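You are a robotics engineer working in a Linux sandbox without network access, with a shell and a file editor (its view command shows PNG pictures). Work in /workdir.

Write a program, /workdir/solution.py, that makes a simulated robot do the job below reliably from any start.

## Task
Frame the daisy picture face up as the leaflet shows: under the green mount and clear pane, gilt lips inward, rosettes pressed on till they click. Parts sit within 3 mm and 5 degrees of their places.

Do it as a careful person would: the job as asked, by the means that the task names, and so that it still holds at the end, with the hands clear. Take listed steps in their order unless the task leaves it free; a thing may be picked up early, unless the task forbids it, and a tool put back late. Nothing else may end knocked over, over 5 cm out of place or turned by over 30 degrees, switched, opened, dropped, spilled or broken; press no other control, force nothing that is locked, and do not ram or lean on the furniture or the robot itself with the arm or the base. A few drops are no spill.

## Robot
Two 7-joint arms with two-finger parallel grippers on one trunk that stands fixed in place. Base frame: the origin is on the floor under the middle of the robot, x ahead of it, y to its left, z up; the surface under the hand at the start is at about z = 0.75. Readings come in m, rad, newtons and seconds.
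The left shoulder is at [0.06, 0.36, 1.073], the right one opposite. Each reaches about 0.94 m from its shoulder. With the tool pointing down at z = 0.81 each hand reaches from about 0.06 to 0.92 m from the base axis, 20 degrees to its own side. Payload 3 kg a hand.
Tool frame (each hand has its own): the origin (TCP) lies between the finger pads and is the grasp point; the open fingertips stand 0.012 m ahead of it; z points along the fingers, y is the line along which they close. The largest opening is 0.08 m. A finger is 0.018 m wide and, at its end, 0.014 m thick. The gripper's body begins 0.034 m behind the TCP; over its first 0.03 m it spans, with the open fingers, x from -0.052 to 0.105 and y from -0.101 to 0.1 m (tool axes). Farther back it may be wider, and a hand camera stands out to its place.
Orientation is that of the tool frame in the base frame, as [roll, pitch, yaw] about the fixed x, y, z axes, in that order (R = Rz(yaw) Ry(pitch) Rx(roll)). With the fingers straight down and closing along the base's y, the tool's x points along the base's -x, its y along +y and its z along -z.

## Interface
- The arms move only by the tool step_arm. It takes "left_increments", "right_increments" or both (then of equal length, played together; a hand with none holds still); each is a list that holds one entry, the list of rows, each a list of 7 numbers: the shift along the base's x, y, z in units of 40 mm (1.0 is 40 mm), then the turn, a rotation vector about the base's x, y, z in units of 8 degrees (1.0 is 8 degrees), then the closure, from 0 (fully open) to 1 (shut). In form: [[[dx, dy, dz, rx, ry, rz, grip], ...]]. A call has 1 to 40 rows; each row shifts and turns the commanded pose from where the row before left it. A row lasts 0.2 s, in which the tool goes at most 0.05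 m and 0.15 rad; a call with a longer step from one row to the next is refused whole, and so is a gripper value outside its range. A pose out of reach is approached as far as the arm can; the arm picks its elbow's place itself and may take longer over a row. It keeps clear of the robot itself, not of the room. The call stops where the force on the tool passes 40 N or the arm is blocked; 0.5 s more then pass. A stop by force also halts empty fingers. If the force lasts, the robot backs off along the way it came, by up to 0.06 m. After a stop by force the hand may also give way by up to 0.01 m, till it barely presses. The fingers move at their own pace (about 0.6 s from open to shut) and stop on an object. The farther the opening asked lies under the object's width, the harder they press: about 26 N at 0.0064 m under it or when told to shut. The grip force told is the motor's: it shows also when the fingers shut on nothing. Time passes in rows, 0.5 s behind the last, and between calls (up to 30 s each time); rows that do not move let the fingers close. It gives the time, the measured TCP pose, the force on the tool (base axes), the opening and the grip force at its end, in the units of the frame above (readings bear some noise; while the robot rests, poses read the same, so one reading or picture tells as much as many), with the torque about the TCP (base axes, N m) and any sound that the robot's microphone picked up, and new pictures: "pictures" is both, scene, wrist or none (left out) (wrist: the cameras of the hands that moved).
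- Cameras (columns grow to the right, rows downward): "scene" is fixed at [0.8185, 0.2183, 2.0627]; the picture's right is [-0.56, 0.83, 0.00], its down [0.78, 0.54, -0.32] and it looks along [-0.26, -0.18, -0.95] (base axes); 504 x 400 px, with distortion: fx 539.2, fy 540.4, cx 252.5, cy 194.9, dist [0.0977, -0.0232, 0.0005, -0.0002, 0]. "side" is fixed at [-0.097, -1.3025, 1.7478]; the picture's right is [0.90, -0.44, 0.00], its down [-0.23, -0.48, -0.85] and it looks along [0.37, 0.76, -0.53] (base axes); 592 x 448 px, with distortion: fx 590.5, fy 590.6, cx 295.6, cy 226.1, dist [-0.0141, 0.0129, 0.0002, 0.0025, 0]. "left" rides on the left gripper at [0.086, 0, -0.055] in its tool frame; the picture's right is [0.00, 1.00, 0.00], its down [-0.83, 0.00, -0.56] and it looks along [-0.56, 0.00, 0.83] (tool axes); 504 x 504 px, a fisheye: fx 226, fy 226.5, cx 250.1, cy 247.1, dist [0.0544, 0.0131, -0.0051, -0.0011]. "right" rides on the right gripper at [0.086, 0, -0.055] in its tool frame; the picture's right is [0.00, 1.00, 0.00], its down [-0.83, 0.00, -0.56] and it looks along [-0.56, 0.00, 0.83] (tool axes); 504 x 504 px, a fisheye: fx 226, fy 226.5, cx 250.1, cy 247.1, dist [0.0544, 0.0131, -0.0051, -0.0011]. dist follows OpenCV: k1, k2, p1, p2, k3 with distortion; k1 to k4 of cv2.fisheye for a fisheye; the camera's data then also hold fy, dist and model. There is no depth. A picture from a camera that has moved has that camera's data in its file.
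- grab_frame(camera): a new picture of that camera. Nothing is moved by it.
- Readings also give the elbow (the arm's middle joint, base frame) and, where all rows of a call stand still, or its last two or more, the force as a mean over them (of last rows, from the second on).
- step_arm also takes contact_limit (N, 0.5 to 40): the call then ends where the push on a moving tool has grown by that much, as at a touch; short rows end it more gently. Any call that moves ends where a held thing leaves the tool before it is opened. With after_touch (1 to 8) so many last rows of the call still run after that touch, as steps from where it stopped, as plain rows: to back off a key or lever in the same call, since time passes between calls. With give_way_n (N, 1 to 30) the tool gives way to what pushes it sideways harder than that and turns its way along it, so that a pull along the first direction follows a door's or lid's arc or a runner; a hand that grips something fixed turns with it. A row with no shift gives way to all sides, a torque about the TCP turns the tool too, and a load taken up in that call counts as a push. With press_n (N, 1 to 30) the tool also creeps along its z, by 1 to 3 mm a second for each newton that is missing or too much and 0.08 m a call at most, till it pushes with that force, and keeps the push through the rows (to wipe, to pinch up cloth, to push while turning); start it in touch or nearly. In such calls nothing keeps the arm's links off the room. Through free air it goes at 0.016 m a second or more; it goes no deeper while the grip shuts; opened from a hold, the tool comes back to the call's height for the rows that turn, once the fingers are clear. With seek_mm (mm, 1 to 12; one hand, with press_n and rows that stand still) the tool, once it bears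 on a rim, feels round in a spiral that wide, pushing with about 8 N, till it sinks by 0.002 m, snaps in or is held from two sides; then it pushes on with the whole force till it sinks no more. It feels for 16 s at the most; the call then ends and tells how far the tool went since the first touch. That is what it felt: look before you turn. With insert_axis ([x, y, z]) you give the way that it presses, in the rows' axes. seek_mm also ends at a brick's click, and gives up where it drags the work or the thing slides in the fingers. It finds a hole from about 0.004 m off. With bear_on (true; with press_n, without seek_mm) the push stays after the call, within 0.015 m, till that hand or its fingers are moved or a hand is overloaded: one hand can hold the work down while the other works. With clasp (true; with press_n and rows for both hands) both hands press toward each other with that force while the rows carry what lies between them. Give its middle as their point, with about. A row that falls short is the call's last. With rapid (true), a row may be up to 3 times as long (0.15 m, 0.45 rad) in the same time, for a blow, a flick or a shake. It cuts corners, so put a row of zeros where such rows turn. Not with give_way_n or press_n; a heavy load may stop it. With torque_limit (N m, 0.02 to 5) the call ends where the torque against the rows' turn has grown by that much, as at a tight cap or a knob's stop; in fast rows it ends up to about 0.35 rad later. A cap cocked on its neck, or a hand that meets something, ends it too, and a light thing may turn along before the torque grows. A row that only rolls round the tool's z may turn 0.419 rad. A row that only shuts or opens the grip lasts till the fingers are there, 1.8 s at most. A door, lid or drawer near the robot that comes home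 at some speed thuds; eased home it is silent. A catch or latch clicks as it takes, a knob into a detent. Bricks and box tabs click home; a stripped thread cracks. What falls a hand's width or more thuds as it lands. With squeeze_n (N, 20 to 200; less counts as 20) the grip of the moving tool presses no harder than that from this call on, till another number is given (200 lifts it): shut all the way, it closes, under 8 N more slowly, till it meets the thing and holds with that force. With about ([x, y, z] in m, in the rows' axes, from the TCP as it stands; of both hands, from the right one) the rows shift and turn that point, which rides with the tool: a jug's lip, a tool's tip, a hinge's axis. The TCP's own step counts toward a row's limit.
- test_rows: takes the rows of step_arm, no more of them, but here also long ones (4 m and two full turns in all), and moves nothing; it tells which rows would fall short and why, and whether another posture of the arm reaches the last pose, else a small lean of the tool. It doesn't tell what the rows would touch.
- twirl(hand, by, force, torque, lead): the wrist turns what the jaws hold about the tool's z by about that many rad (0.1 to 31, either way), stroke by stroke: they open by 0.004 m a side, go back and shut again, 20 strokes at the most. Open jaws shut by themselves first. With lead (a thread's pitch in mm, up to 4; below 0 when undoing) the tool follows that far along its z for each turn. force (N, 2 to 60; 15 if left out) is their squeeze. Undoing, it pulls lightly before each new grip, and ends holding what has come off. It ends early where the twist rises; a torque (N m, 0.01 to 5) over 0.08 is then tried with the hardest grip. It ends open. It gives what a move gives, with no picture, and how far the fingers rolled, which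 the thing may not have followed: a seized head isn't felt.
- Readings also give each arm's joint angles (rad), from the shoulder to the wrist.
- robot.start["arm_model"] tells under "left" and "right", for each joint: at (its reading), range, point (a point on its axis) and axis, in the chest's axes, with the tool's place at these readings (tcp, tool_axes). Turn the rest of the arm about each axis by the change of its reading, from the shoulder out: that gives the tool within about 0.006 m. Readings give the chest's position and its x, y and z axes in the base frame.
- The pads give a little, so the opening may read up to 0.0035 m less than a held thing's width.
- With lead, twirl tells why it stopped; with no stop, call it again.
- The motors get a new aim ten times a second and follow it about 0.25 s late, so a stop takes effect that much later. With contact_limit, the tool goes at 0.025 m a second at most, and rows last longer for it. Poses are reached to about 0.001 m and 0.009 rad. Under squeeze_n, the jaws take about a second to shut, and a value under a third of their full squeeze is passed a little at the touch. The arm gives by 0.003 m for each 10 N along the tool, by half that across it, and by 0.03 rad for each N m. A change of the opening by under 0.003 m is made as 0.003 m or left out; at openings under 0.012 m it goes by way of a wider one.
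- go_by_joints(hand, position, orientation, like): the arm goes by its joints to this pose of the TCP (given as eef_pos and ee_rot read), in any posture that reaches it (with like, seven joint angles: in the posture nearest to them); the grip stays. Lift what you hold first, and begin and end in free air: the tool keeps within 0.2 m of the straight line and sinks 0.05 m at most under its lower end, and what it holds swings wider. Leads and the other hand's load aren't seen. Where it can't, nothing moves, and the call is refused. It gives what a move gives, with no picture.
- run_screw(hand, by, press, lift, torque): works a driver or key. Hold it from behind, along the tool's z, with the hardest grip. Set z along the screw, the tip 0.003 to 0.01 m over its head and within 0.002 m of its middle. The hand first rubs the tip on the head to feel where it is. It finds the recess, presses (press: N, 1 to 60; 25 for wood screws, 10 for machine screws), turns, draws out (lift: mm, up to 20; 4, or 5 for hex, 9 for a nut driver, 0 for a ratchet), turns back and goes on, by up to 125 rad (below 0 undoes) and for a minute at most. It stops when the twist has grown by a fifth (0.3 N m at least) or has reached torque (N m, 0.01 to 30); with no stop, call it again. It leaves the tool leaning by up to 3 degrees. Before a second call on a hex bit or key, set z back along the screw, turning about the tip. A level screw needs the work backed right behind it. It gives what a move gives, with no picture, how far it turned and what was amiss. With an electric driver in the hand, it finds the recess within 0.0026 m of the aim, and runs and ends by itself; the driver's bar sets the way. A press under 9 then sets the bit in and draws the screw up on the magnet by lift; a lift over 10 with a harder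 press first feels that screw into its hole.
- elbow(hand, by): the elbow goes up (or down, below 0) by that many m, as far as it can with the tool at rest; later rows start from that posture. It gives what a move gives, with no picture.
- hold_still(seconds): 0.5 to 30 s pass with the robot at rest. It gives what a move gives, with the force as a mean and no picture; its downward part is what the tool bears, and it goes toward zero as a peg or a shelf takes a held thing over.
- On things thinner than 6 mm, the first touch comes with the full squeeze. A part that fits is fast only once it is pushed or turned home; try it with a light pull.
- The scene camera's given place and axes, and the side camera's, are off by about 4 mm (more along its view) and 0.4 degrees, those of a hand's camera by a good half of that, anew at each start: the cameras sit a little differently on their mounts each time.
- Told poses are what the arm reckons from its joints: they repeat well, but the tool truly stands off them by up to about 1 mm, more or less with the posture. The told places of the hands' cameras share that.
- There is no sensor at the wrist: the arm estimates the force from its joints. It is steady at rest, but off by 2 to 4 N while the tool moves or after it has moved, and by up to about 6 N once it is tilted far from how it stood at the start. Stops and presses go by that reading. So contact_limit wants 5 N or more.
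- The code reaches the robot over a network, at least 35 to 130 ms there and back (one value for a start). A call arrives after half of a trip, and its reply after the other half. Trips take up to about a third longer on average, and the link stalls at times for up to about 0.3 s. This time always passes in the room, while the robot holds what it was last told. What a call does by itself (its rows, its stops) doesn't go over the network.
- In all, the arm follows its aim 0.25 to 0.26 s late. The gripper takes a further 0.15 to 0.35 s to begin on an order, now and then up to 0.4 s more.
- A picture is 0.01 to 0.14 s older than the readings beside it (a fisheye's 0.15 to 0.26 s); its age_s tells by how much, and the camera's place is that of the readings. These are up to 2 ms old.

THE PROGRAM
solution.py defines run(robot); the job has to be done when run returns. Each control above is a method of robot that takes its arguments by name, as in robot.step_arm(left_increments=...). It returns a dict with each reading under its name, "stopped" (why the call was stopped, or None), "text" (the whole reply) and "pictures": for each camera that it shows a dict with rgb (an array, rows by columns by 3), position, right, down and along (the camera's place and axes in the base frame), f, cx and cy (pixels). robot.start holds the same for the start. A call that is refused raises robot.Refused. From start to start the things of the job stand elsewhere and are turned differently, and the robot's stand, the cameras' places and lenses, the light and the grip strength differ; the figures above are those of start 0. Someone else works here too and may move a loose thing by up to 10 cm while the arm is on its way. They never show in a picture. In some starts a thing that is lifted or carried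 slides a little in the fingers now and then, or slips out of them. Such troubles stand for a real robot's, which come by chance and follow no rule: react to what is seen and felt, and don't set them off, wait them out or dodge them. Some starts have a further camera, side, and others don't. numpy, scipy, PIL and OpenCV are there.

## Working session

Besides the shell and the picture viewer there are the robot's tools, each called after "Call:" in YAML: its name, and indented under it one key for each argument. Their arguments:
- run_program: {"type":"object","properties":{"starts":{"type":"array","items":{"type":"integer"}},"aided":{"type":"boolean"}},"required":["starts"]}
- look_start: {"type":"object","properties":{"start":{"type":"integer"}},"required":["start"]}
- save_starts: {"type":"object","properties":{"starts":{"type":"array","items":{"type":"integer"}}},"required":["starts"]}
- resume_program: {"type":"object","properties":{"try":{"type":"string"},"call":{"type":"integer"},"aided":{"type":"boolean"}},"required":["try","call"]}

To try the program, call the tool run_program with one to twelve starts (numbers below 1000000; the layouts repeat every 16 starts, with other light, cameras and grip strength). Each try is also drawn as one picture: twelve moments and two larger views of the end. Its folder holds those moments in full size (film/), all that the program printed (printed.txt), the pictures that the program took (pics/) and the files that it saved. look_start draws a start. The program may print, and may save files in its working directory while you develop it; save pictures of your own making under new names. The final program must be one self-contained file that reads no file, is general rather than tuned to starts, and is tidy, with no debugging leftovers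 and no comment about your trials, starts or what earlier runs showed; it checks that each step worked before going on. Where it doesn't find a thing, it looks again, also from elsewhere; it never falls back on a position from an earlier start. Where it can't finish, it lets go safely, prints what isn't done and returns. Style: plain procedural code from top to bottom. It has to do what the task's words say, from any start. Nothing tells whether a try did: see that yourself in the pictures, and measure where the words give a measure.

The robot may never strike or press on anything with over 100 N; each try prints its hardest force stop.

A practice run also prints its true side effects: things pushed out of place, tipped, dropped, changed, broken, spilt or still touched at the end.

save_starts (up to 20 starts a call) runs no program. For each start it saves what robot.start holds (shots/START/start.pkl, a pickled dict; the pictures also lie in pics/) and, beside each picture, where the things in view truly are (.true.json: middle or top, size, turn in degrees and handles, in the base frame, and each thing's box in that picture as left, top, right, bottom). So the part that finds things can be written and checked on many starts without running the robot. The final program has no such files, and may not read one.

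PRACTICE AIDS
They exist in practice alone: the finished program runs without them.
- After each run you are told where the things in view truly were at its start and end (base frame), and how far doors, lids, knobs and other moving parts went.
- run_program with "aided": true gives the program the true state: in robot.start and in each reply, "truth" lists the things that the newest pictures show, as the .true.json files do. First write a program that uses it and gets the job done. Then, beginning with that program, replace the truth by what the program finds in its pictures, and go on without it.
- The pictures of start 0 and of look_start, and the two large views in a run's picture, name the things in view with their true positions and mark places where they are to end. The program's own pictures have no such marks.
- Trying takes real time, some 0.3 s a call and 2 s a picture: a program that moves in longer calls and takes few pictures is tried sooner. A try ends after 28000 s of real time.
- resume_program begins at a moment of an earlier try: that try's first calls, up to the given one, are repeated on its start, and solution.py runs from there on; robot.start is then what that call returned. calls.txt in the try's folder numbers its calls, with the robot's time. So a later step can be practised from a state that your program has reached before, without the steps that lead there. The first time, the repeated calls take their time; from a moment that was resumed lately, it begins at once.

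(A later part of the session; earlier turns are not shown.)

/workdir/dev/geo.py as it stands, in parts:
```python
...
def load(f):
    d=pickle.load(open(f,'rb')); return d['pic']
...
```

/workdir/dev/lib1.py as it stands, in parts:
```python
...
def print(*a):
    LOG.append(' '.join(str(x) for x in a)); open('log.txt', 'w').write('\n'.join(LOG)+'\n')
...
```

View /workdir/runs/061_start147/film/06_237s.png

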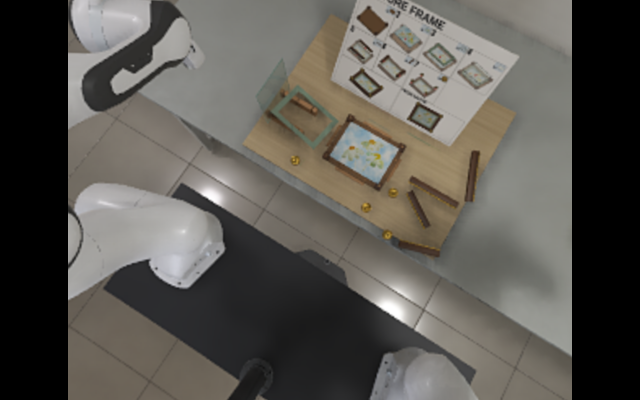

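```bash
cd /workdir && cat src/c1_vision.py src/c3_look.py
```

```text
# ---------------------------------------------------------------- shapes
# A shape is a list of convex solids, each of one material. A body is a shape at a pose.

NOTHING, WOOD, GOLD, SHEETING, MASKED = range(5)


def prism(outline, low, high, material):
    """An upright solid over a counter-clockwise outline: its bounding planes and points along its edges."""
    outline = np.array(outline, float)
    sides = np.roll(outline, -1, axis=0) - outline
    normals = np.column_stack([sides[:, 1], -sides[:, 0], np.zeros(len(sides))]) / np.linalg.norm(sides, axis=1, keepdims=True)
    edges = [(np.append(corner, z), np.append(side, 0)) for corner, side in zip(outline, sides) for z in (low, high)]
    edges += [(np.append(corner, low), (high - low) * UP) for corner in outline]
    points, tangents = [], []
    for start, span in edges:
        count = int(np.ceil(np.linalg.norm(span) / 0.003))
        points += [start + span * (i + 0.5) / count for i in range(count)]
        tangents += [span / np.linalg.norm(span)] * count
    return {'normals': np.vstack([normals, UP, -UP]), 'offsets': np.append((normals[:, :2] * outline).sum(1), [high, -low]),
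            'outline': outline, 'top': high, 'points': np.array(points), 'tangents': np.array(tangents), 'material': material}


def box(middle, half, low, high, material):
    return prism(np.array(middle) + np.array([(1, 1), (-1, 1), (-1, -1), (1, -1)]) * half, low, high, material)


def drum(middle, radius, low, high, material):
    return prism([middle + radius * turned(angle)[:2, 0] for angle in range(0, 360, 15)], low, high, material)


def rail_shape(length):
    """A rail about its middle, with x along it and the gilt lip toward y."""
    strips = ((-0.0095, 0.004, -0.007, 0.0, WOOD), (-0.0109, 0.0074, 0.0, 0.0068, WOOD), (0.0074, 0.0108, 0.0005, 0.006, GOLD))
    return [box((0, (near + far) / 2), (length / 2, (far - near) / 2), *rest) for near, far, *rest in strips]


CORNERS = [np.array([x, y]) for x in (1, -1) for y in (1, -1)]
SHAPE = {
    'long rail': rail_shape(SIZE['long rail'][0]),
    'short rail': rail_shape(SIZE['short rail'][0]),
    'rosette': [drum((0, 0), 0.0142, -0.0053, 0.0033, GOLD)],
    'sheet': [box((0, 0), SHEET[:2] / 2, -0.001, 0.001, SHEETING)],
    'mount': [box(side * (SHEET[:2] - BAND) / 2, np.where(side, BAND, SHEET[:2]) / 2, -0.001, 0.001, SHEETING)
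              for side in np.array([(1, 0), (-1, 0), (0, 1), (0, -1)])],
    'back': [box((0, 0), (0.08, 0.1), BOARD, 0, WOOD)]
    + [box(corner * (0.069, 0.089), (0.0106, 0.0106), 0, BLOCK, WOOD) for corner in CORNERS]
    + [box(corner * (0.07, 0.09), (0.003, 0.003), BLOCK, PEG, MASKED) for corner in CORNERS],
    'cleats': [box((x, 0), (0.006, 0.052), BOARD, 0.001, MASKED) for x in (0.0845, -0.0845)]
    + [box((0, y), (0.042, 0.006), BOARD, 0.001, MASKED) for y in (0.1045, -0.1045)],
    'pins': [box(corner * place, (0.002, 0.002), 0, PIN, NOTHING) for corner in CORNERS
             for place in ((0.072, 0.045), (0.03, 0.092))],
    'notched blocks': [box(corner * place, half, 0, BLOCK, NOTHING) for corner in CORNERS
                       for place, half in (((0.0723, 0.089), (0.0073, 0.0106)), ((0.069, 0.0923), (0.0106, 0.0073)))],
    'rack': [box((x, 0.25), (0.01, 0.067), BOARD, RACK, MASKED) for x in (0.025, -0.045)],
    'leaflet': [prism([(0.145, BOARD), (0.35, BOARD), (0.28, 0.265)], -0.213, 0.213, MASKED)],
    'board': [box(BOARD_MIDDLE, BOARD_HALF, TABLE, BOARD, NOTHING)],
    'hand': [box((-0.008, 0), (0.044, 0.101), -0.1, -0.034, MASKED), box((0.055, 0), (0.05, 0.045), -0.1, -0.034, MASKED),
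             box((0, 0), (0.06, 0.06), -0.24, -0.1, MASKED)],
    'jaw': [box((0, thick / 2), (0.01, thick / 2), -0.034, end, MASKED)
            for thick, end in ((0.015, TIP), (0.021, -0.004), (0.028, -0.013))],
    'gripper': [box((-0.012, 0), (0.04, 0.105), -0.15, -0.033, MASKED)],
    'finger': [box((0, 0.008), (0.011, 0.009), -0.012, 0.014, MASKED), box((0, 0.018), (0.013, 0.019), -0.04, -0.002, MASKED)],
}


def body(part):
    return SHAPE[part['kind']], part['p'], part['R']


def fixtures():
    origin, axes = state['frame']
    return [(SHAPE['cleats'] + SHAPE['rack'], origin, axes), (SHAPE['leaflet'], origin, axes @ turned(0, 0, 90))]


def back():
    return SHAPE['back'], *state['frame']


def board():
    return SHAPE['board'], *state['frame']


def sheet_shape(layer):
    return SHAPE.get(SHEETS[layer][0], SHAPE['sheet'])


def next_sheet(middle, axes):
    return sheet_shape(state['laid']), middle, axes


def laid_sheets():
    return [(SHAPE['sheet'], from_frame([0, 0, (layer + 0.5) * SHEET[2]]), state['frame'][1]) for layer in range(state['laid'])]


def racked_sheet(slot):
    return SHAPE['sheet'], from_frame([-0.01, slot, SHEET[1] / 2 - 0.001]), state['frame'][1] @ turned(0, 0, 90)


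def waiting_sheets():
    """The sheets whose turn comes after the present one's."""
    return [racked_sheet(slot) for _, slot in SHEETS[state['laid'] + 1:]]


def fingers_at(shape, position, axes, opening):
    return [(shape, position + side * opening / 2 * axes[:, 1], axes * (side, side, 1)) for side in (1, -1)]


def edge_points(bodies):
    return np.vstack([position + solid['points'] @ axes.T for shape, position, axes in bodies for solid in shape])


def reaches_into(points, bodies, margin):
    for shape, position, axes in bodies:
        local = (points - position) @ axes
        if any((local @ solid['normals'].T < solid['offsets'] + margin).all(axis=1).any() for solid in shape):
            return True
    return False


def clear_of(own, others, margin):
    """Whether some bodies keep a margin from some others and from the table."""
    points = edge_points(own)
    return not (points[:, 2].min() < level(TABLE) + margin or reaches_into(points, others, margin)
                or reaches_into(edge_points(others), own, margin))


def materials_met(origin, rays, bodies):
    """The material that each ray from a point meets first."""
    nearest, met = np.full(len(rays), np.inf), np.full(len(rays), NOTHING)
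    for shape, position, axes in bodies:
        start, directions = (origin - position) @ axes, rays @ axes
        for solid in shape:
            facing = directions @ solid['normals'].T + 1e-15
            crossing = (solid['offsets'] - solid['normals'] @ start) / facing
            enter = np.where(facing < 0, crossing, -np.inf).max(axis=1)
            hit = (0 < enter) & (enter < np.where(facing > 0, crossing, np.inf).min(axis=1)) & (enter < nearest)
            nearest[hit], met[hit] = enter[hit], solid['material']
    return met


# ---------------------------------------------------------------- pictures

def gripper_of(hand):
    return [(SHAPE['gripper'], *tool(hand))] + fingers_at(SHAPE['finger'], *tool(hand), width_held(hand))


def make_view(hand, picture):
    return {'hand': hand, 'picture': picture, 'gripper': gripper_of(hand),
            'rgb': cv2.GaussianBlur(picture['rgb'].astype(np.float32), (0, 0), 0.7) + 4}


def camera(view, correction=None):
    """A view's camera pose, with the shift and the turn found for that camera's mount."""
    picture = view['picture']
    correction = state['mount'][view['hand']] if correction is None else correction
    axes = np.column_stack([picture['right'], picture['down'], picture['along']])
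    return picture['position'] + axes @ correction[:3], axes @ Rotation.from_rotvec(correction[3:]).as_matrix()


def pixels(view, points):
    """Where points show in the fisheye picture, and whether they show at all."""
    picture = view['picture']
    position, axes = camera(view)
    local = (points - position) @ axes
    radius = np.hypot(local[..., 0], local[..., 1]) + 1e-12
    angle = np.arctan2(radius, local[..., 2])
    scale = angle * np.polyval([*picture['dist'][::-1], 1], angle ** 2) / radius
    u, v = picture['f'] * local[..., 0] * scale + picture['cx'], picture['fy'] * local[..., 1] * scale + picture['cy']
    rows, columns = view['rgb'].shape[:2]
    return u, v, (angle < 1.06) & (u > 1) & (u < columns - 2) & (v > 1) & (v < rows - 2)


def colours_at(view, points):
    """The colours at a two-way array of points, and where there are any."""
    u, v, shown = pixels(view, points)
    return cv2.remap(view['rgb'], np.float32(u), np.float32(v), cv2.INTER_LINEAR, borderMode=cv2.BORDER_REPLICATE), shown


def unmasked(view, points, bodies):
    origin = camera(view)[0]
    return (materials_met(origin, (points - origin).reshape(-1, 3), view['gripper'] + bodies) != MASKED).reshape(points.shape[:-1])


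def grid(middle, axes, half, pitch):
    """Points over a rectangle; x counts down the rows and y along the columns."""
    x, y = (pitch * np.arange(-round(reach / pitch), round(reach / pitch) + 1) for reach in half)
    return middle + x[:, None, None] * axes[:, 0] + y[None, :, None] * axes[:, 1]


def balance(view):
    """Scales a view's colours so that the bare board reads one in each of them."""
    points = grid(from_frame([*BOARD_MIDDLE, BOARD]), state['frame'][1], BOARD_HALF - 0.01, 0.01)
    colours, shown = colours_at(view, points)
    outside = (np.abs(to_frame(points)[..., :2]) > (0.1, 0.12)).any(axis=-1)
    bare = colours[shown & outside & unmasked(view, points, fixtures())]
    if len(bare) > 60:
        state['board_colour'][view['hand']] = np.median(bare, axis=0)
    view['rgb'] = view['rgb'] / state['board_colour'][view['hand']]
    return view


def likeness(colours):
    """How much colours look like dark wood and like gold, each from 0 to 1."""
    red, blue = np.log(colours[..., 0] / colours[..., 1]), np.log(colours[..., 2] / colours[..., 1])
    return {WOOD: np.clip((red + 0.62 * blue - 0.02) / 0.06, 0, 1),
            GOLD: np.clip((-blue - 0.1) / 0.2, 0, 1) * np.clip((red + 0.06) / 0.06, 0, 1)}


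# ---------------------------------------------------------------- fitting shapes to pictures

PIXEL = 1 / 226
CONTRAST = np.array([(0, 0, 0), (2.0, -3.5, 0.5), (0.5, 1.5, -2.0), (0, 0, 0)], np.float32)


def trace_edges(view, targets, others, span):
    """Seeks the targets' outlines within some pixels of where they should be.

    Gives the outline points that should show, which of them were found, and for each the plane through
    the camera, in the camera's axes, in which the edge was seen.
    """
    origin, axes = camera(view)
    points = edge_points(targets)
    tangents = np.vstack([solid['tangents'] @ turn.T for shape, _, turn in targets for solid in shape])
    own = np.concatenate([[solid['material']] * len(solid['points']) for shape, _, _ in targets for solid in shape])
    rays = (points - origin) / np.linalg.norm(points - origin, axis=1, keepdims=True)
    outward = np.cross(tangents, rays)
    usable = (own != MASKED) & (np.linalg.norm(outward, axis=1) > 0.2) & pixels(view, points)[2]
    points, tangents, own, rays, outward = (each[usable] for each in (points, tangents, own, rays, outward))
    outward *= PIXEL / np.linalg.norm(outward, axis=1, keepdims=True)
    bodies = view['gripper'] + targets + others
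    met = np.array([materials_met(origin, rays + step * outward, bodies) for step in (-2, -1, -0.05, 0.05, 1, 2)])
    flip = met[3] == own
    met[:, flip], outward[flip] = met[::-1, flip], -outward[flip]
    deep, within, inside, outside, _, beyond = met
    usable = (within == own) & (inside == own) & (outside != own) & (beyond == outside) & (met != MASKED).all(axis=0)
    usable &= (own != WOOD) | ((outside != GOLD) & (deep == WOOD))
    points, tangents, own, rays, outward = (each[usable] for each in (points, tangents, own, rays, outward))
    if len(points) == 0:
        return points, np.zeros(0, bool), points
    steps = np.arange(-span - 1.5, span + 1.6, 0.5)
    colours, shown = colours_at(view, origin + rays[:, None] + steps[:, None] * outward[:, None])
    change, steps = colours[:, :-4] - colours[:, 4:], steps[2:-2]
    fall = np.where(own[:, None] == SHEETING, 2.5 * np.linalg.norm(change / (colours[:, :-4] + colours[:, 4:]), axis=2),
                    np.einsum('nsc,nc->ns', change, CONTRAST[own]))
    peaks = (fall[:, 1:-1] >= fall[:, :-2]) & (fall[:, 1:-1] > fall[:, 2:])
    rating = np.where(peaks, fall[:, 1:-1], 0) * np.exp(-0.5 * (steps[1:-1] / span) ** 2)
    rows, best = np.arange(len(points)), rating.argmax(axis=1) + 1
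    before, at, after = (fall[rows, best + k] for k in (-1, 0, 1))
    offset = steps[best] + 0.25 * (after - before) / np.maximum(2 * at - before - after, 1e-6)
    found = (rating.max(axis=1) > 0) & (at > 0.1) & shown[rows, best + 2]
    planes = np.cross(tangents, rays + offset[:, None] * outward)
    planes *= (np.sign((planes * outward).sum(axis=1)) / np.linalg.norm(planes, axis=1))[:, None]
    return points, found, planes @ axes


def fit(views, targets, others, doubt, spans, mount_doubt=None):
    """Moves the targets as one till their outlines lie on the edges in the pictures.

    The doubt tells how far the first target may be off, along and about its own axes. With a doubt
    about the mount, the camera is corrected too. Gives that target's pose and the share of the outline seen.
    """
    hand, (_, pivot, start_axes) = views[0]['hand'], targets[0]
    scale = np.array([*doubt[:3], *np.radians(doubt[3:]), 0.5])
    if mount_doubt:
        scale = np.array([*scale, *[mount_doubt[0]] * 3, *[np.radians(mount_doubt[1])] * 3])
    guess = np.zeros(len(scale))

    def motion(values):
        offset, spin = (values[:6] * scale[:6]).reshape(2, 3) @ start_axes.T
        return pivot + offset, Rotation.from_rotvec(spin).as_matrix()

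    def misfit(values, edges):
        position, turn = motion(values)
        errors = []
        for view, points, planes in edges:
            origin, axes = camera(view, values[7:] * scale[7:] if mount_doubt else None)
            rays = (position + points @ turn.T - origin) @ axes
            errors.append((planes * rays).sum(axis=1) / np.linalg.norm(rays, axis=1) / PIXEL + values[6] * scale[6])
        return np.concatenate(errors)

    def cost(values, edges, slack):
        errors = misfit(values, edges)
        return np.append(np.sign(errors) * slack * np.sqrt(np.log1p((errors / slack) ** 2)), values)

    for span in spans:
        position, turn = motion(guess)
        moved = [(shape, position + turn @ (place - pivot), turn @ axes) for shape, place, axes in targets]
        traced = [(view, *trace_edges(view, moved, others, span)) for view in views]
        edges = [(view, (points[found] - position) @ turn, planes[found]) for view, points, found, planes in traced]
        guess = least_squares(cost, guess, args=(edges, span / 4), method='lm', xtol=1e-4).x
        if mount_doubt:
            state['mount'][hand] = guess[7:] * scale[7:]
    position, turn = motion(guess)
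    expected = sum(len(points) for _, points, _, _ in traced)
    state['debug'] = (traced, misfit(guess, edges), guess[6] * scale[6])  # DEV
    return (position, turn @ start_axes), (np.abs(misfit(guess, edges)) < 1.0).sum() / max(expected, 30)




# ---------------------------------------------------------------- looking

NUDGED = (0.002, 0.002, 0.0003, FIRM, FIRM, 0.7)
LOOKOUTS = ((0.52, 0.06, 1.04), (0.42, 0.16, 1.08), (0.62, -0.04, 1.08))
ROUNDS = (
    (('left', -0.04, 0.27, 0), ('left', -0.04, 0.05, -60),
     ('right', -0.04, -0.1, 0), ('right', -0.04, -0.32, 0), ('right', 0, -0.2, 90)),
    (('right', -0.06, -0.42, 45), ('right', -0.12, -0.12, 120), ('right', 0.02, 0.02, 0),
     ('left', -0.12, 0.08, -120), ('left', 0.02, 0.2, -90), ('left', -0.06, 0.42, -45)))
SHEET_ROUNDS = (((0.04, 0.34), (0.04, 0.2), (0.04, 0.04)), ((-0.04, -0.08), (-0.06, 0.14), (-0.04, 0.44)))


def snap(hand):
    state['reading'] = state['robot'].hold_still(seconds=0.5)
    return make_view(hand, state['robot'].grab_frame(camera=hand)['pictures'][hand])


def look_from(hand, point, yaw):
    """A picture from as near to a place as the hand gets with ease."""
    outward = point[:2] - SHOULDER[hand]
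    distance = np.linalg.norm(outward)
    travel(hand, np.array([*(SHOULDER[hand] + outward * np.clip(distance, 0.36, 0.77) / distance), point[2]]), yaw)
    return balance(snap(hand))


def find_frame(hand):
    """Finds the frame's back, feels how high its plate lies and corrects the hand's camera on its outline."""
    call_on(hand)
    state['mount'][hand] = np.zeros(6)
    for x, y, z in LOOKOUTS:
        move(hand, (np.array([x, y * SIDE[hand], z]), (0, 0, 0), WIDE))
        view = snap(hand)
        state['frame'] = spot_back(view)
        state['frame'], share = fit([balance(view)], [back()], fixtures(), (0.01, 0.01, 0.005, FIRM, FIRM, 4), (8, 4, 2))
        if share > 0.7:
            break
    else:
        raise Setback("the frame's back is not to be seen")
    yaws = frame_yaw() + SIDE[hand] * np.array([20, -70, -160])
    views = [look_from(hand, from_frame([0, 0, 0.085]) + 0.035 * turned(yaw)[:, 0], yaw) for yaw in yaws]
    plate = from_frame([0, 0, feel_height(hand, from_frame([0, 0, 0]), yaws[-1], 0.015)])
    pose, share = fit(views, [(SHAPE['back'], plate, state['frame'][1])], fixtures(),
                      (0.01, 0.01, FIRM, FIRM, FIRM, 3), (14, 7, 3, 2), (0.004, 0.5))
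    if share < 0.6:
        raise Setback("the frame's back does not show clearly")
    state['frame'] = state['frames'][hand] = pose


def follow_frame(view, others, doubt=NUDGED, spans=(6, 3, 2)):
    """Keeps the frame's pose true to a picture, as the board may have been nudged."""
    targets = [back()] + [body(part) for part in seated()]
    (origin, axes), share = fit([view], targets, fixtures() + laid_sheets() + others, doubt, spans)
    if share > 0.4:
        by, turn = origin - state['frame'][0], turned(heading(axes[:, 0]) - frame_yaw())
        state['frames'] = {hand: (pose[0] + by, turn @ pose[1]) for hand, pose in state['frames'].items()}
        state['frame'] = origin, axes


def check_frame():
    """Looks at the frame from above, in case the board has been pushed."""
    call_on('left')
    set_opening('left', WIDE)
    for height in (0.2, 0.11):
        view = look_from('left', from_frame([0.02, 0, height]), frame_yaw())
        follow_frame(view, [], (0.01, 0.01, FIRM, FIRM, FIRM, 2), (14, 7, 3, 2))


def find_racked_sheet(slot):
    """The pose of the sheet that stands in a slot, or None."""
    set_opening('left', WIDE)
    shape, middle, axes = racked_sheet(slot)
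    for x, y, z in ((0.04, -0.07, 0.225), (0.0, -0.1, 0.2), (-0.04, -0.06, 0.24)):
        view = look_from('left', from_frame([x, slot + y, z]), frame_yaw())
        for off in (0, 0.015, -0.015, 0.03, -0.03):
            sheet = (shape, middle + off * axes[:, 0], axes)
            pose, share = fit([view], [sheet], fixtures(), (0.01, FIRM, 0.002, 2, FIRM, FIRM), (12, 6, 3, 2))
            if share > 0.65 and abs(pose[1][2, 2]) < 0.1:
                return pose
    return None


def fit_fallen_sheet(views, guess):
    """Fits of a sheet near a guess, as it is and as it would rest; over the frame, a pose that cannot rest is rated down."""
    fits, at_rest = [], resting(*guess, np.zeros(3), 0.0015)[0]
    for start, doubt in ((guess, (0.005, 0.005, 0.005, 3, 3, 3)), (at_rest, (0.005, 0.005, 0.001, 0.5, 0.5, 3))):
        pose, share = fit(views, [next_sheet(*start)], fixtures(), doubt, (6, 3, 2))
        if np.linalg.norm(to_frame(pose[0])) < 0.06:
            rests = [resting(*pose, np.zeros(3), inset)[0] for inset in (0.003, 0)]
            off = min(np.abs(edge_points([next_sheet(*rest)]) - edge_points([next_sheet(*pose)]))[:, 2].max() for rest in rests)
            share -= np.clip(25 * (off - 0.002), 0, 0.2)
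        if all(np.linalg.norm(pose[0] - other) > 0.005 for _, other, _ in laid_sheets() + waiting_sheets()):
            fits.append((share, *pose))
    return fits


def find_fallen_sheet():
    """The pose of the sheet that has left the rack but is not in the frame, or None."""
    call_on('left')
    set_opening('left', WIDE)
    views, guesses = [], []
    for places, needed in zip(SHEET_ROUNDS, (0.86, 0.62)):
        views += [look_from('left', from_frame([x, y, 0.24]), frame_yaw()) for x, y in places]
        guesses += spot_sheet(views)[:8]
        share, middle, axes = best_of([found for guess in guesses for found in fit_fallen_sheet(views, guess)] + [(0, None, None)])
        note('  fallen', '%.2f 0' % share, *([mm(to_frame(middle)), np.round(Rotation.from_matrix(axes).as_euler('ZYX', degrees=True), 1)] if share else []))  # DEV
        if share > needed:
            return middle, axes @ turned(0 if axes[:, 0] @ state['frame'][1][:, 0] > 0 else 180)
    return None


def fit_held_sheet(view, middle, axes, edge):
    """The pose of a sheet that may have slid in the fingers, and the share of its outline seen."""
    slides = [axes @ turned(edge) @ [x, y, 0] for x in (0, 0.009, -0.009) for y in (0, -0.007, -0.014, -0.021, 0.007)]
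    doubt = (0.004, 0.004, 0.0005, 0.2, 0.2, 3)
    fits = [fit([view], [next_sheet(middle + by, axes)], fixtures(), doubt, (12, 6, 3, 2)) for by in slides]
    return max(fits, key=lambda found: found[1])


def look_at_held_sheet(hand, held, edge):
    """Measures with the other hand's camera how a hand holds the sheet that hangs over the frame."""
    (position, axes), other = tool(hand), other_hand(hand)
    expected, frame = (position + axes @ held[0], axes @ held[1] @ turned(-edge)), state['frames'][other]
    state['parked'][other] = False
    for x, z in ((0.0, 0.23), (0.04, 0.26)):
        move(other, (from_frame([x, 0.15 * SIDE[other], z]), (frame_yaw() - SIDE[other] * (90 + edge % 180 / 2), 0, 0), WIDE))
        view = balance(snap(other))
        view['gripper'] += gripper_of(hand)
        hiding = fixtures() + laid_sheets() + [next_sheet(expected[0] + frame[0] - state['frame'][0], expected[1])]
        frame, _ = fit([view], [(SHAPE['back'], *frame)], hiding, NUDGED, (6, 3, 2))
        offset = frame[0] - state['frame'][0]
        (middle, own), share = fit_held_sheet(view, expected[0] + offset, expected[1], edge)
        note('  sheet in hand', '%.2f' % share, mm(turned(-edge) @ expected[1].T @ (middle - offset - expected[0])), np.round(Rotation.from_matrix(expected[1].T @ own).as_rotvec(degrees=True), 1), mm(offset))  # DEV
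        if share > 0.65:
            break
    park(other)
    check_sheet_held(hand)
    slid = np.abs(edge_points([next_sheet(middle - offset, own)]) - edge_points([next_sheet(*expected)])).max() > 0.003
    return (axes.T @ (middle - offset - position), axes.T @ own @ turned(edge)) if slid and share > 0.5 else held


def survey():
    """Looks over the board till all the loose parts are found, from further places if need be."""
    views, last_seen = [], state['loose']
    for places in ROUNDS:
        for hand, x, y, yaw in places:
            call_on(hand)
            set_opening(hand, WIDE)
            views.append(look_from(hand, from_frame([x, y, 0.17]), frame_yaw() + yaw))
        pick_out_parts(views, last_seen)
        if not missing_kinds():
            break
    state['surveyed'] = True


def look_at_part(hand, part, grasp):
    """Measures a part from close by, just before it is taken."""
    call_on(hand)
    set_opening(hand, 0.06)
    across = turned(grasp['yaw'])[:, 1]
    aside = -0.05 * np.sign(across @ (part['p'] - state['frame'][0])) * across
    views = [look_from(hand, grasp['position'] + offset, grasp['yaw']) for offset in (aside + 0.09 * UP, 0.05 * UP)]
    face_up = dict(part, **fit_part(part, views, [roll for roll in POSTURES if roll != 180]))
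    holes = any((shows_peg_hole if part['kind'] == 'rosette' else shows_pin_hole)(view, face_up) for view in views)
    part.update(fit_part(part, views, [180]) if holes else face_up)
    still_there = fit(views[-1:], [body(part)], surroundings(part), [FIRM] * 6, (2,))[1] > 0.4
    if part['share'] < 0.55 or not still_there:
        raise Setback(f"the {part['kind']} is not where it was seen")
    part['seen_by'].add(hand)


def look_at_held(plan):
    """Measures the frame and the part that hangs over it in one picture; gives the part's pose in the tool's axes."""
    hand, part, grasp = plan['hand'], plan['part'], plan['grasp']
    view, (position, axes) = balance(snap(hand)), tool(hand)
    turn = axes @ tool_axes((grasp['yaw'], 0, 0)).T
    middle, own = position + turn @ (part['p'] - grasp['position']), turn @ part['R']
    if part['kind'] == 'rosette':
        own, doubt = axes @ DOWN, (0.0005, 0.001, 0.003, FIRM, FIRM, FIRM)
    else:
        doubt = (0.001, 0.001, 0.003, FIRM, 1.5, 0.7)
    pose, share = fit([view], [(SHAPE[part['kind']], middle, own)], surroundings(part), doubt, (10, 5, 2.5, 2))
    if share < 0.4:
        raise Setback(f"the {part['kind']} does not show in the fingers")
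    half = SIZE[part['kind']] / 2 + 0.001
    loose = [body(other) for other in state['loose'] if other is not part]
    follow_frame(view, loose + [([box((0, 0), half[:2], -half[2], half[2], MASKED)], *pose)])
    return axes.T @ (pose[0] - position), axes.T @ pose[1]
```

```bash
cd /workdir && python3 - <<'E'
import pickle, numpy as np
from PIL import Image
ims=[]
for n in ('017','018','025','026','041','042'):
    import glob
    f=glob.glob(f'runs/061_start147/{n}_*.pkl')[0]
    d=pickle.load(open(f,'rb'))
    if n=='017': print(type(d), d.keys() if hasattr(d,'keys') else len(d))
    def find(o):
        if isinstance(o,dict):
            if 'rgb' in o and o['rgb'].dtype==np.uint8: return o['rgb']
            for v in o.values():
                r=find(v)
                if r is not None: return r
        if isinstance(o,(list,tuple)):
            for v in o:
                r=find(v)
                if r is not None: return r
    ims.append(find(d))
a=np.vstack([np.hstack(ims[0::2]),np.hstack(ims[1::2])])
Image.fromarray(a).save('/tmp/a.png')
E
cat src/c2_find.py | sed -n '/^def spot_sheet/,$p'
```

```text
<class 'dict'> dict_keys(['pic', 'hand', 'reading', 'truth', 'state'])
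def spot_sheet(views):
    """Guesses at the pose of a sheet that has fallen, best first, bred from a wide scatter of poses."""
    random = np.random.default_rng(0)
    spread = random.choice([0.4, 1.0], (30000, 1)) * (0.07, 0, 0, 40, 15, 0)
    guesses = random.normal(0, spread) + random.uniform((0, -0.1, TABLE, 0, 0, -80), (0, 0.45, RACK, 0, 0, 80), spread.shape)
    for margin, kept in ((0.016, 400), (0.012, 250), (0.009, 150), (0.006, 80), (0.004, 40), (0.0025, 20)):
        guesses = guesses[np.argsort(-rate_sheets(views, guesses, margin))[:kept]]
        for _ in range(4):
            offspring = guesses[:, None] + random.normal(0, margin * np.array([0.5, 0.5, 0.5, 300, 300, 300]), (kept, 25, 6))
            offspring[:, 0] = guesses
            rating = rate_sheets(views, offspring.reshape(-1, 6), margin).reshape(kept, -1)
            guesses = offspring[np.arange(kept), rating.argmax(axis=1)]
    state['debug2'] = np.sort(-rating.max(axis=1))  # DEV
    return list(zip(*sheet_poses(guesses[np.argsort(-rating.max(axis=1))])))


def resting(middle, axes, pressed, inset):
    """The pose in which a sheet comes to rest on the kit under a load at an offset from its middle.

    The sheet counts as smaller by an inset. Also tells how far the kit reaches up through the given pose.
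    """
    centre, own = to_frame(middle), state['frame'][1].T @ axes
    stack = [dict(solid, top=(layer + 1) * SHEET[2]) for layer in range(state['laid']) for solid in sheet_shape(layer)]
    ground = stack + SHAPE['back'][:1] + SHAPE['back'][5:] + [solid for name in GROUND for solid in SHAPE[name]]
    supports = []
    for solid in next_sheet(middle, axes)[0]:
        outline = centre[:2] + (solid['outline'] * (1 - 2 * inset / SHEET[:2])) @ own[:2, :2].T
        supports += [(*corner, TABLE) for corner in outline]
        for other in ground:
            area, corners = cv2.intersectConvexConvex(np.float32(1000 * outline), np.float32(1000 * other['outline']))
            supports += [(*corner / 1000, other['top']) for corner in corners[:, 0]] if area > 0 else []
    supports = np.array(supports) - centre + SHEET[2] / 2 * UP
    plane = linprog([*(pressed @ state['frame'][1])[:2], 1], -np.column_stack([supports[:, :2], np.ones(len(supports))]),
                    -supports[:, 2], bounds=[(-2, 2), (-2, 2), (None, None)]).x
    normal = state['frame'][1] @ [-plane[0], -plane[1], 1]
    tilt = Rotation.align_vectors([normal], [axes[:, 2]])[0].as_matrix()
    return (middle + plane[2] * UP, tilt @ axes), (supports @ own[:, 2]).max() / own[2, 2]


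def surroundings(part):
    """All that may hide a part or run into its outline."""
    near = [other for other in state['loose'] + seated() if other is not part and np.linalg.norm(other['p'] - part['p']) < 0.18]
    rim = [board()] if past_rim(part['p']).any() else []
    return fixtures() + [back()] + rim + laid_sheets() + [body(other) for other in near]


def best_of(fits):
    return max(fits, key=lambda found: found[0])


def unlikeliness(part, point, axes):
    """How much a pose is rated down: fully if the part would lie inside something, a little if it would float over the board."""
    x, y, z = to_frame(point)
    underside = z + (edge_points([(SHAPE[part['kind']], np.zeros(3), np.eye(3))])[:, 1:] @ axes[2, 1:]).min()
    if underside < (0 if abs(x) < 0.08 and abs(y) < 0.1 else TABLE) - 0.005 or reaches_into(point[None], fixtures(), 0.003):
        return 1.0
    alone = gaps([footprint(dict(part, p=point, R=axes))], obstacles(part)[1:]).min() > 0.003
    return 0.15 if alone and underside > BOARD + 0.003 else 0.0


def fit_posture(part, views, roll, turn=0, slid=0.0, spans=(10, 5, 2.5, 2)):
    """The best fit of a part that is rolled, turned and slid lengthwise, rated by the share of its outline that pictures bear out.

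    Poses in which it lies flat or leans on the board's rim are preferred to others.
    """
    shape, rosette, (raised, rarity) = SHAPE[part['kind']], part['kind'] == 'rosette', POSTURES[roll]

    def fitted(point, height, axes, height_doubt, tilt_doubts, spans, penalty=0.0):
        doubt = (0.01, 0.01, height_doubt, *tilt_doubts, FIRM if rosette else 5)
        pose, share = fit(views, [(shape, np.array([*point[:2], height]), axes)], surroundings(part), doubt, spans)
        return share - penalty - rarity - unlikeliness(part, *pose), *pose

    point, axes = part['p'] + slid * part['R'][:, 0], turned(heading(part['R'][:, 0]) + turn, 0, roll)
    fits = [fitted(point, point[2], axes, 0.01, (FIRM, FIRM), spans, 0.1)]
    _, point, axes = fits[0]
    for height in level(np.array([BOARD, TABLE]) + SIZE[part['kind']][2] / 2 + raised):
        if abs(point[2] - height) < (0.008 if roll else 0.003):
            fits.append(fitted(point, height, axes, FIRM, (FIRM, FIRM), spans if roll else spans[-2:]))
    outward = past_rim(point, 0.004)
    if rosette and 0 < np.linalg.norm(outward) < 0.018:
        tilts = [turned(frame_yaw() + heading(outward), tilt, roll) for tilt in (38, 45)]
        fits += [fitted(point, level(BOARD + 0.002), tilt, 0.003, (FIRM, 2), spans[1:]) for tilt in tilts]
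    if best_of(fits)[0] < 0.8:
        tilts = [turned(frame_yaw() + yaw, 40, roll) for yaw in (180, 90, -90, 0)] if rosette else [axes]
        fits += [fitted(point, point[2], tilt, 0.01, (15, 15), spans, 0.15) for tilt in tilts]
    return best_of(fits)


def fit_part(part, views, rolls):
    """A part's pose and rating from pictures; a rail that does not fit them well in the first posture is tried in the others."""
    fits = [fit_posture(part, views, rolls[0])]
    if fits[0][0] < 0.88 and part['kind'] != 'rosette':
        fits += [fit_posture(part, views, roll, turn) for roll, turn in product(rolls, (0, 180)) if turn or roll != rolls[0]]
        fits += [fit_posture(part, views, rolls[0], slid=slid) for slid in (0.012, -0.012)]
        share, point, axes = best_of(fits)
        if 0.3 < share < 0.7:
            fits += [fit_posture(dict(part, p=point, R=axes), views, roll, turn) for roll, turn in product(rolls, (0, 180))]
    state['debug3'] = [round(found[0], 2) for found in fits]  # DEV
    return dict(zip(('share', 'p', 'R'), best_of(fits)))


def taken_for(guess, part):
    """Whether a guess only repeats a part that is known already."""
    if gaps([footprint(guess)], [footprint(part)]).min() > -0.004:
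        return False
    rosettes = (guess['kind'] == 'rosette') + (part['kind'] == 'rosette')
    return rosettes == 2 or guess['rating'] < 0.7 or (rosettes == 0 and abs(guess['R'][:, 0] @ part['R'][:, 0]) > 0.95)


def missing_kinds():
    return [kind for kind, seats in state['free'].items() if sum(part['kind'] == kind for part in state['loose']) < len(seats)]


def add_parts(guesses, views):
    """Adds to the loose parts those guesses that pictures bear out, as far as there are seats for them."""
    known, wanted = len(state['loose']), missing_kinds()
    for guess in sorted(guesses, key=lambda guess: -guess['rating']):
        nearby = np.linalg.norm(past_rim(guess['p'])) < 0.2
        if guess['kind'] in wanted and nearby and not any(taken_for(guess, part) for part in state['loose'] + seated()):
            state['loose'].append(dict(guess, seen_by=set()))
    for part in state['loose'][known:]:
        part.update(fit_part(part, views, list(POSTURES)))
    likely = [part for part in state['loose'] if part['share'] > (0.4 if part['kind'] == 'rosette' else 0.5)]
    likely.sort(key=lambda part: -part['share'])
    state['loose'] = []
    for kind, seats in state['free'].items():
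        state['loose'] += [part for part in likely if part['kind'] == kind][:len(seats)]


def pick_out_parts(views, last_seen):
    """Renews the list of loose parts from pictures; one that is missing may still lie, half hidden, where it was last seen."""
    state['loose'] = []
    add_parts([guess for view in views for guess in spot_rosettes(view) + spot_rails(view)], views)
    if set(missing_kinds()) - {'rosette'}:
        add_parts([guess for view in views for guess in spot_plain_bars(view)], views)
    add_parts([dict(part, rating=0.7) for part in last_seen], views)
```

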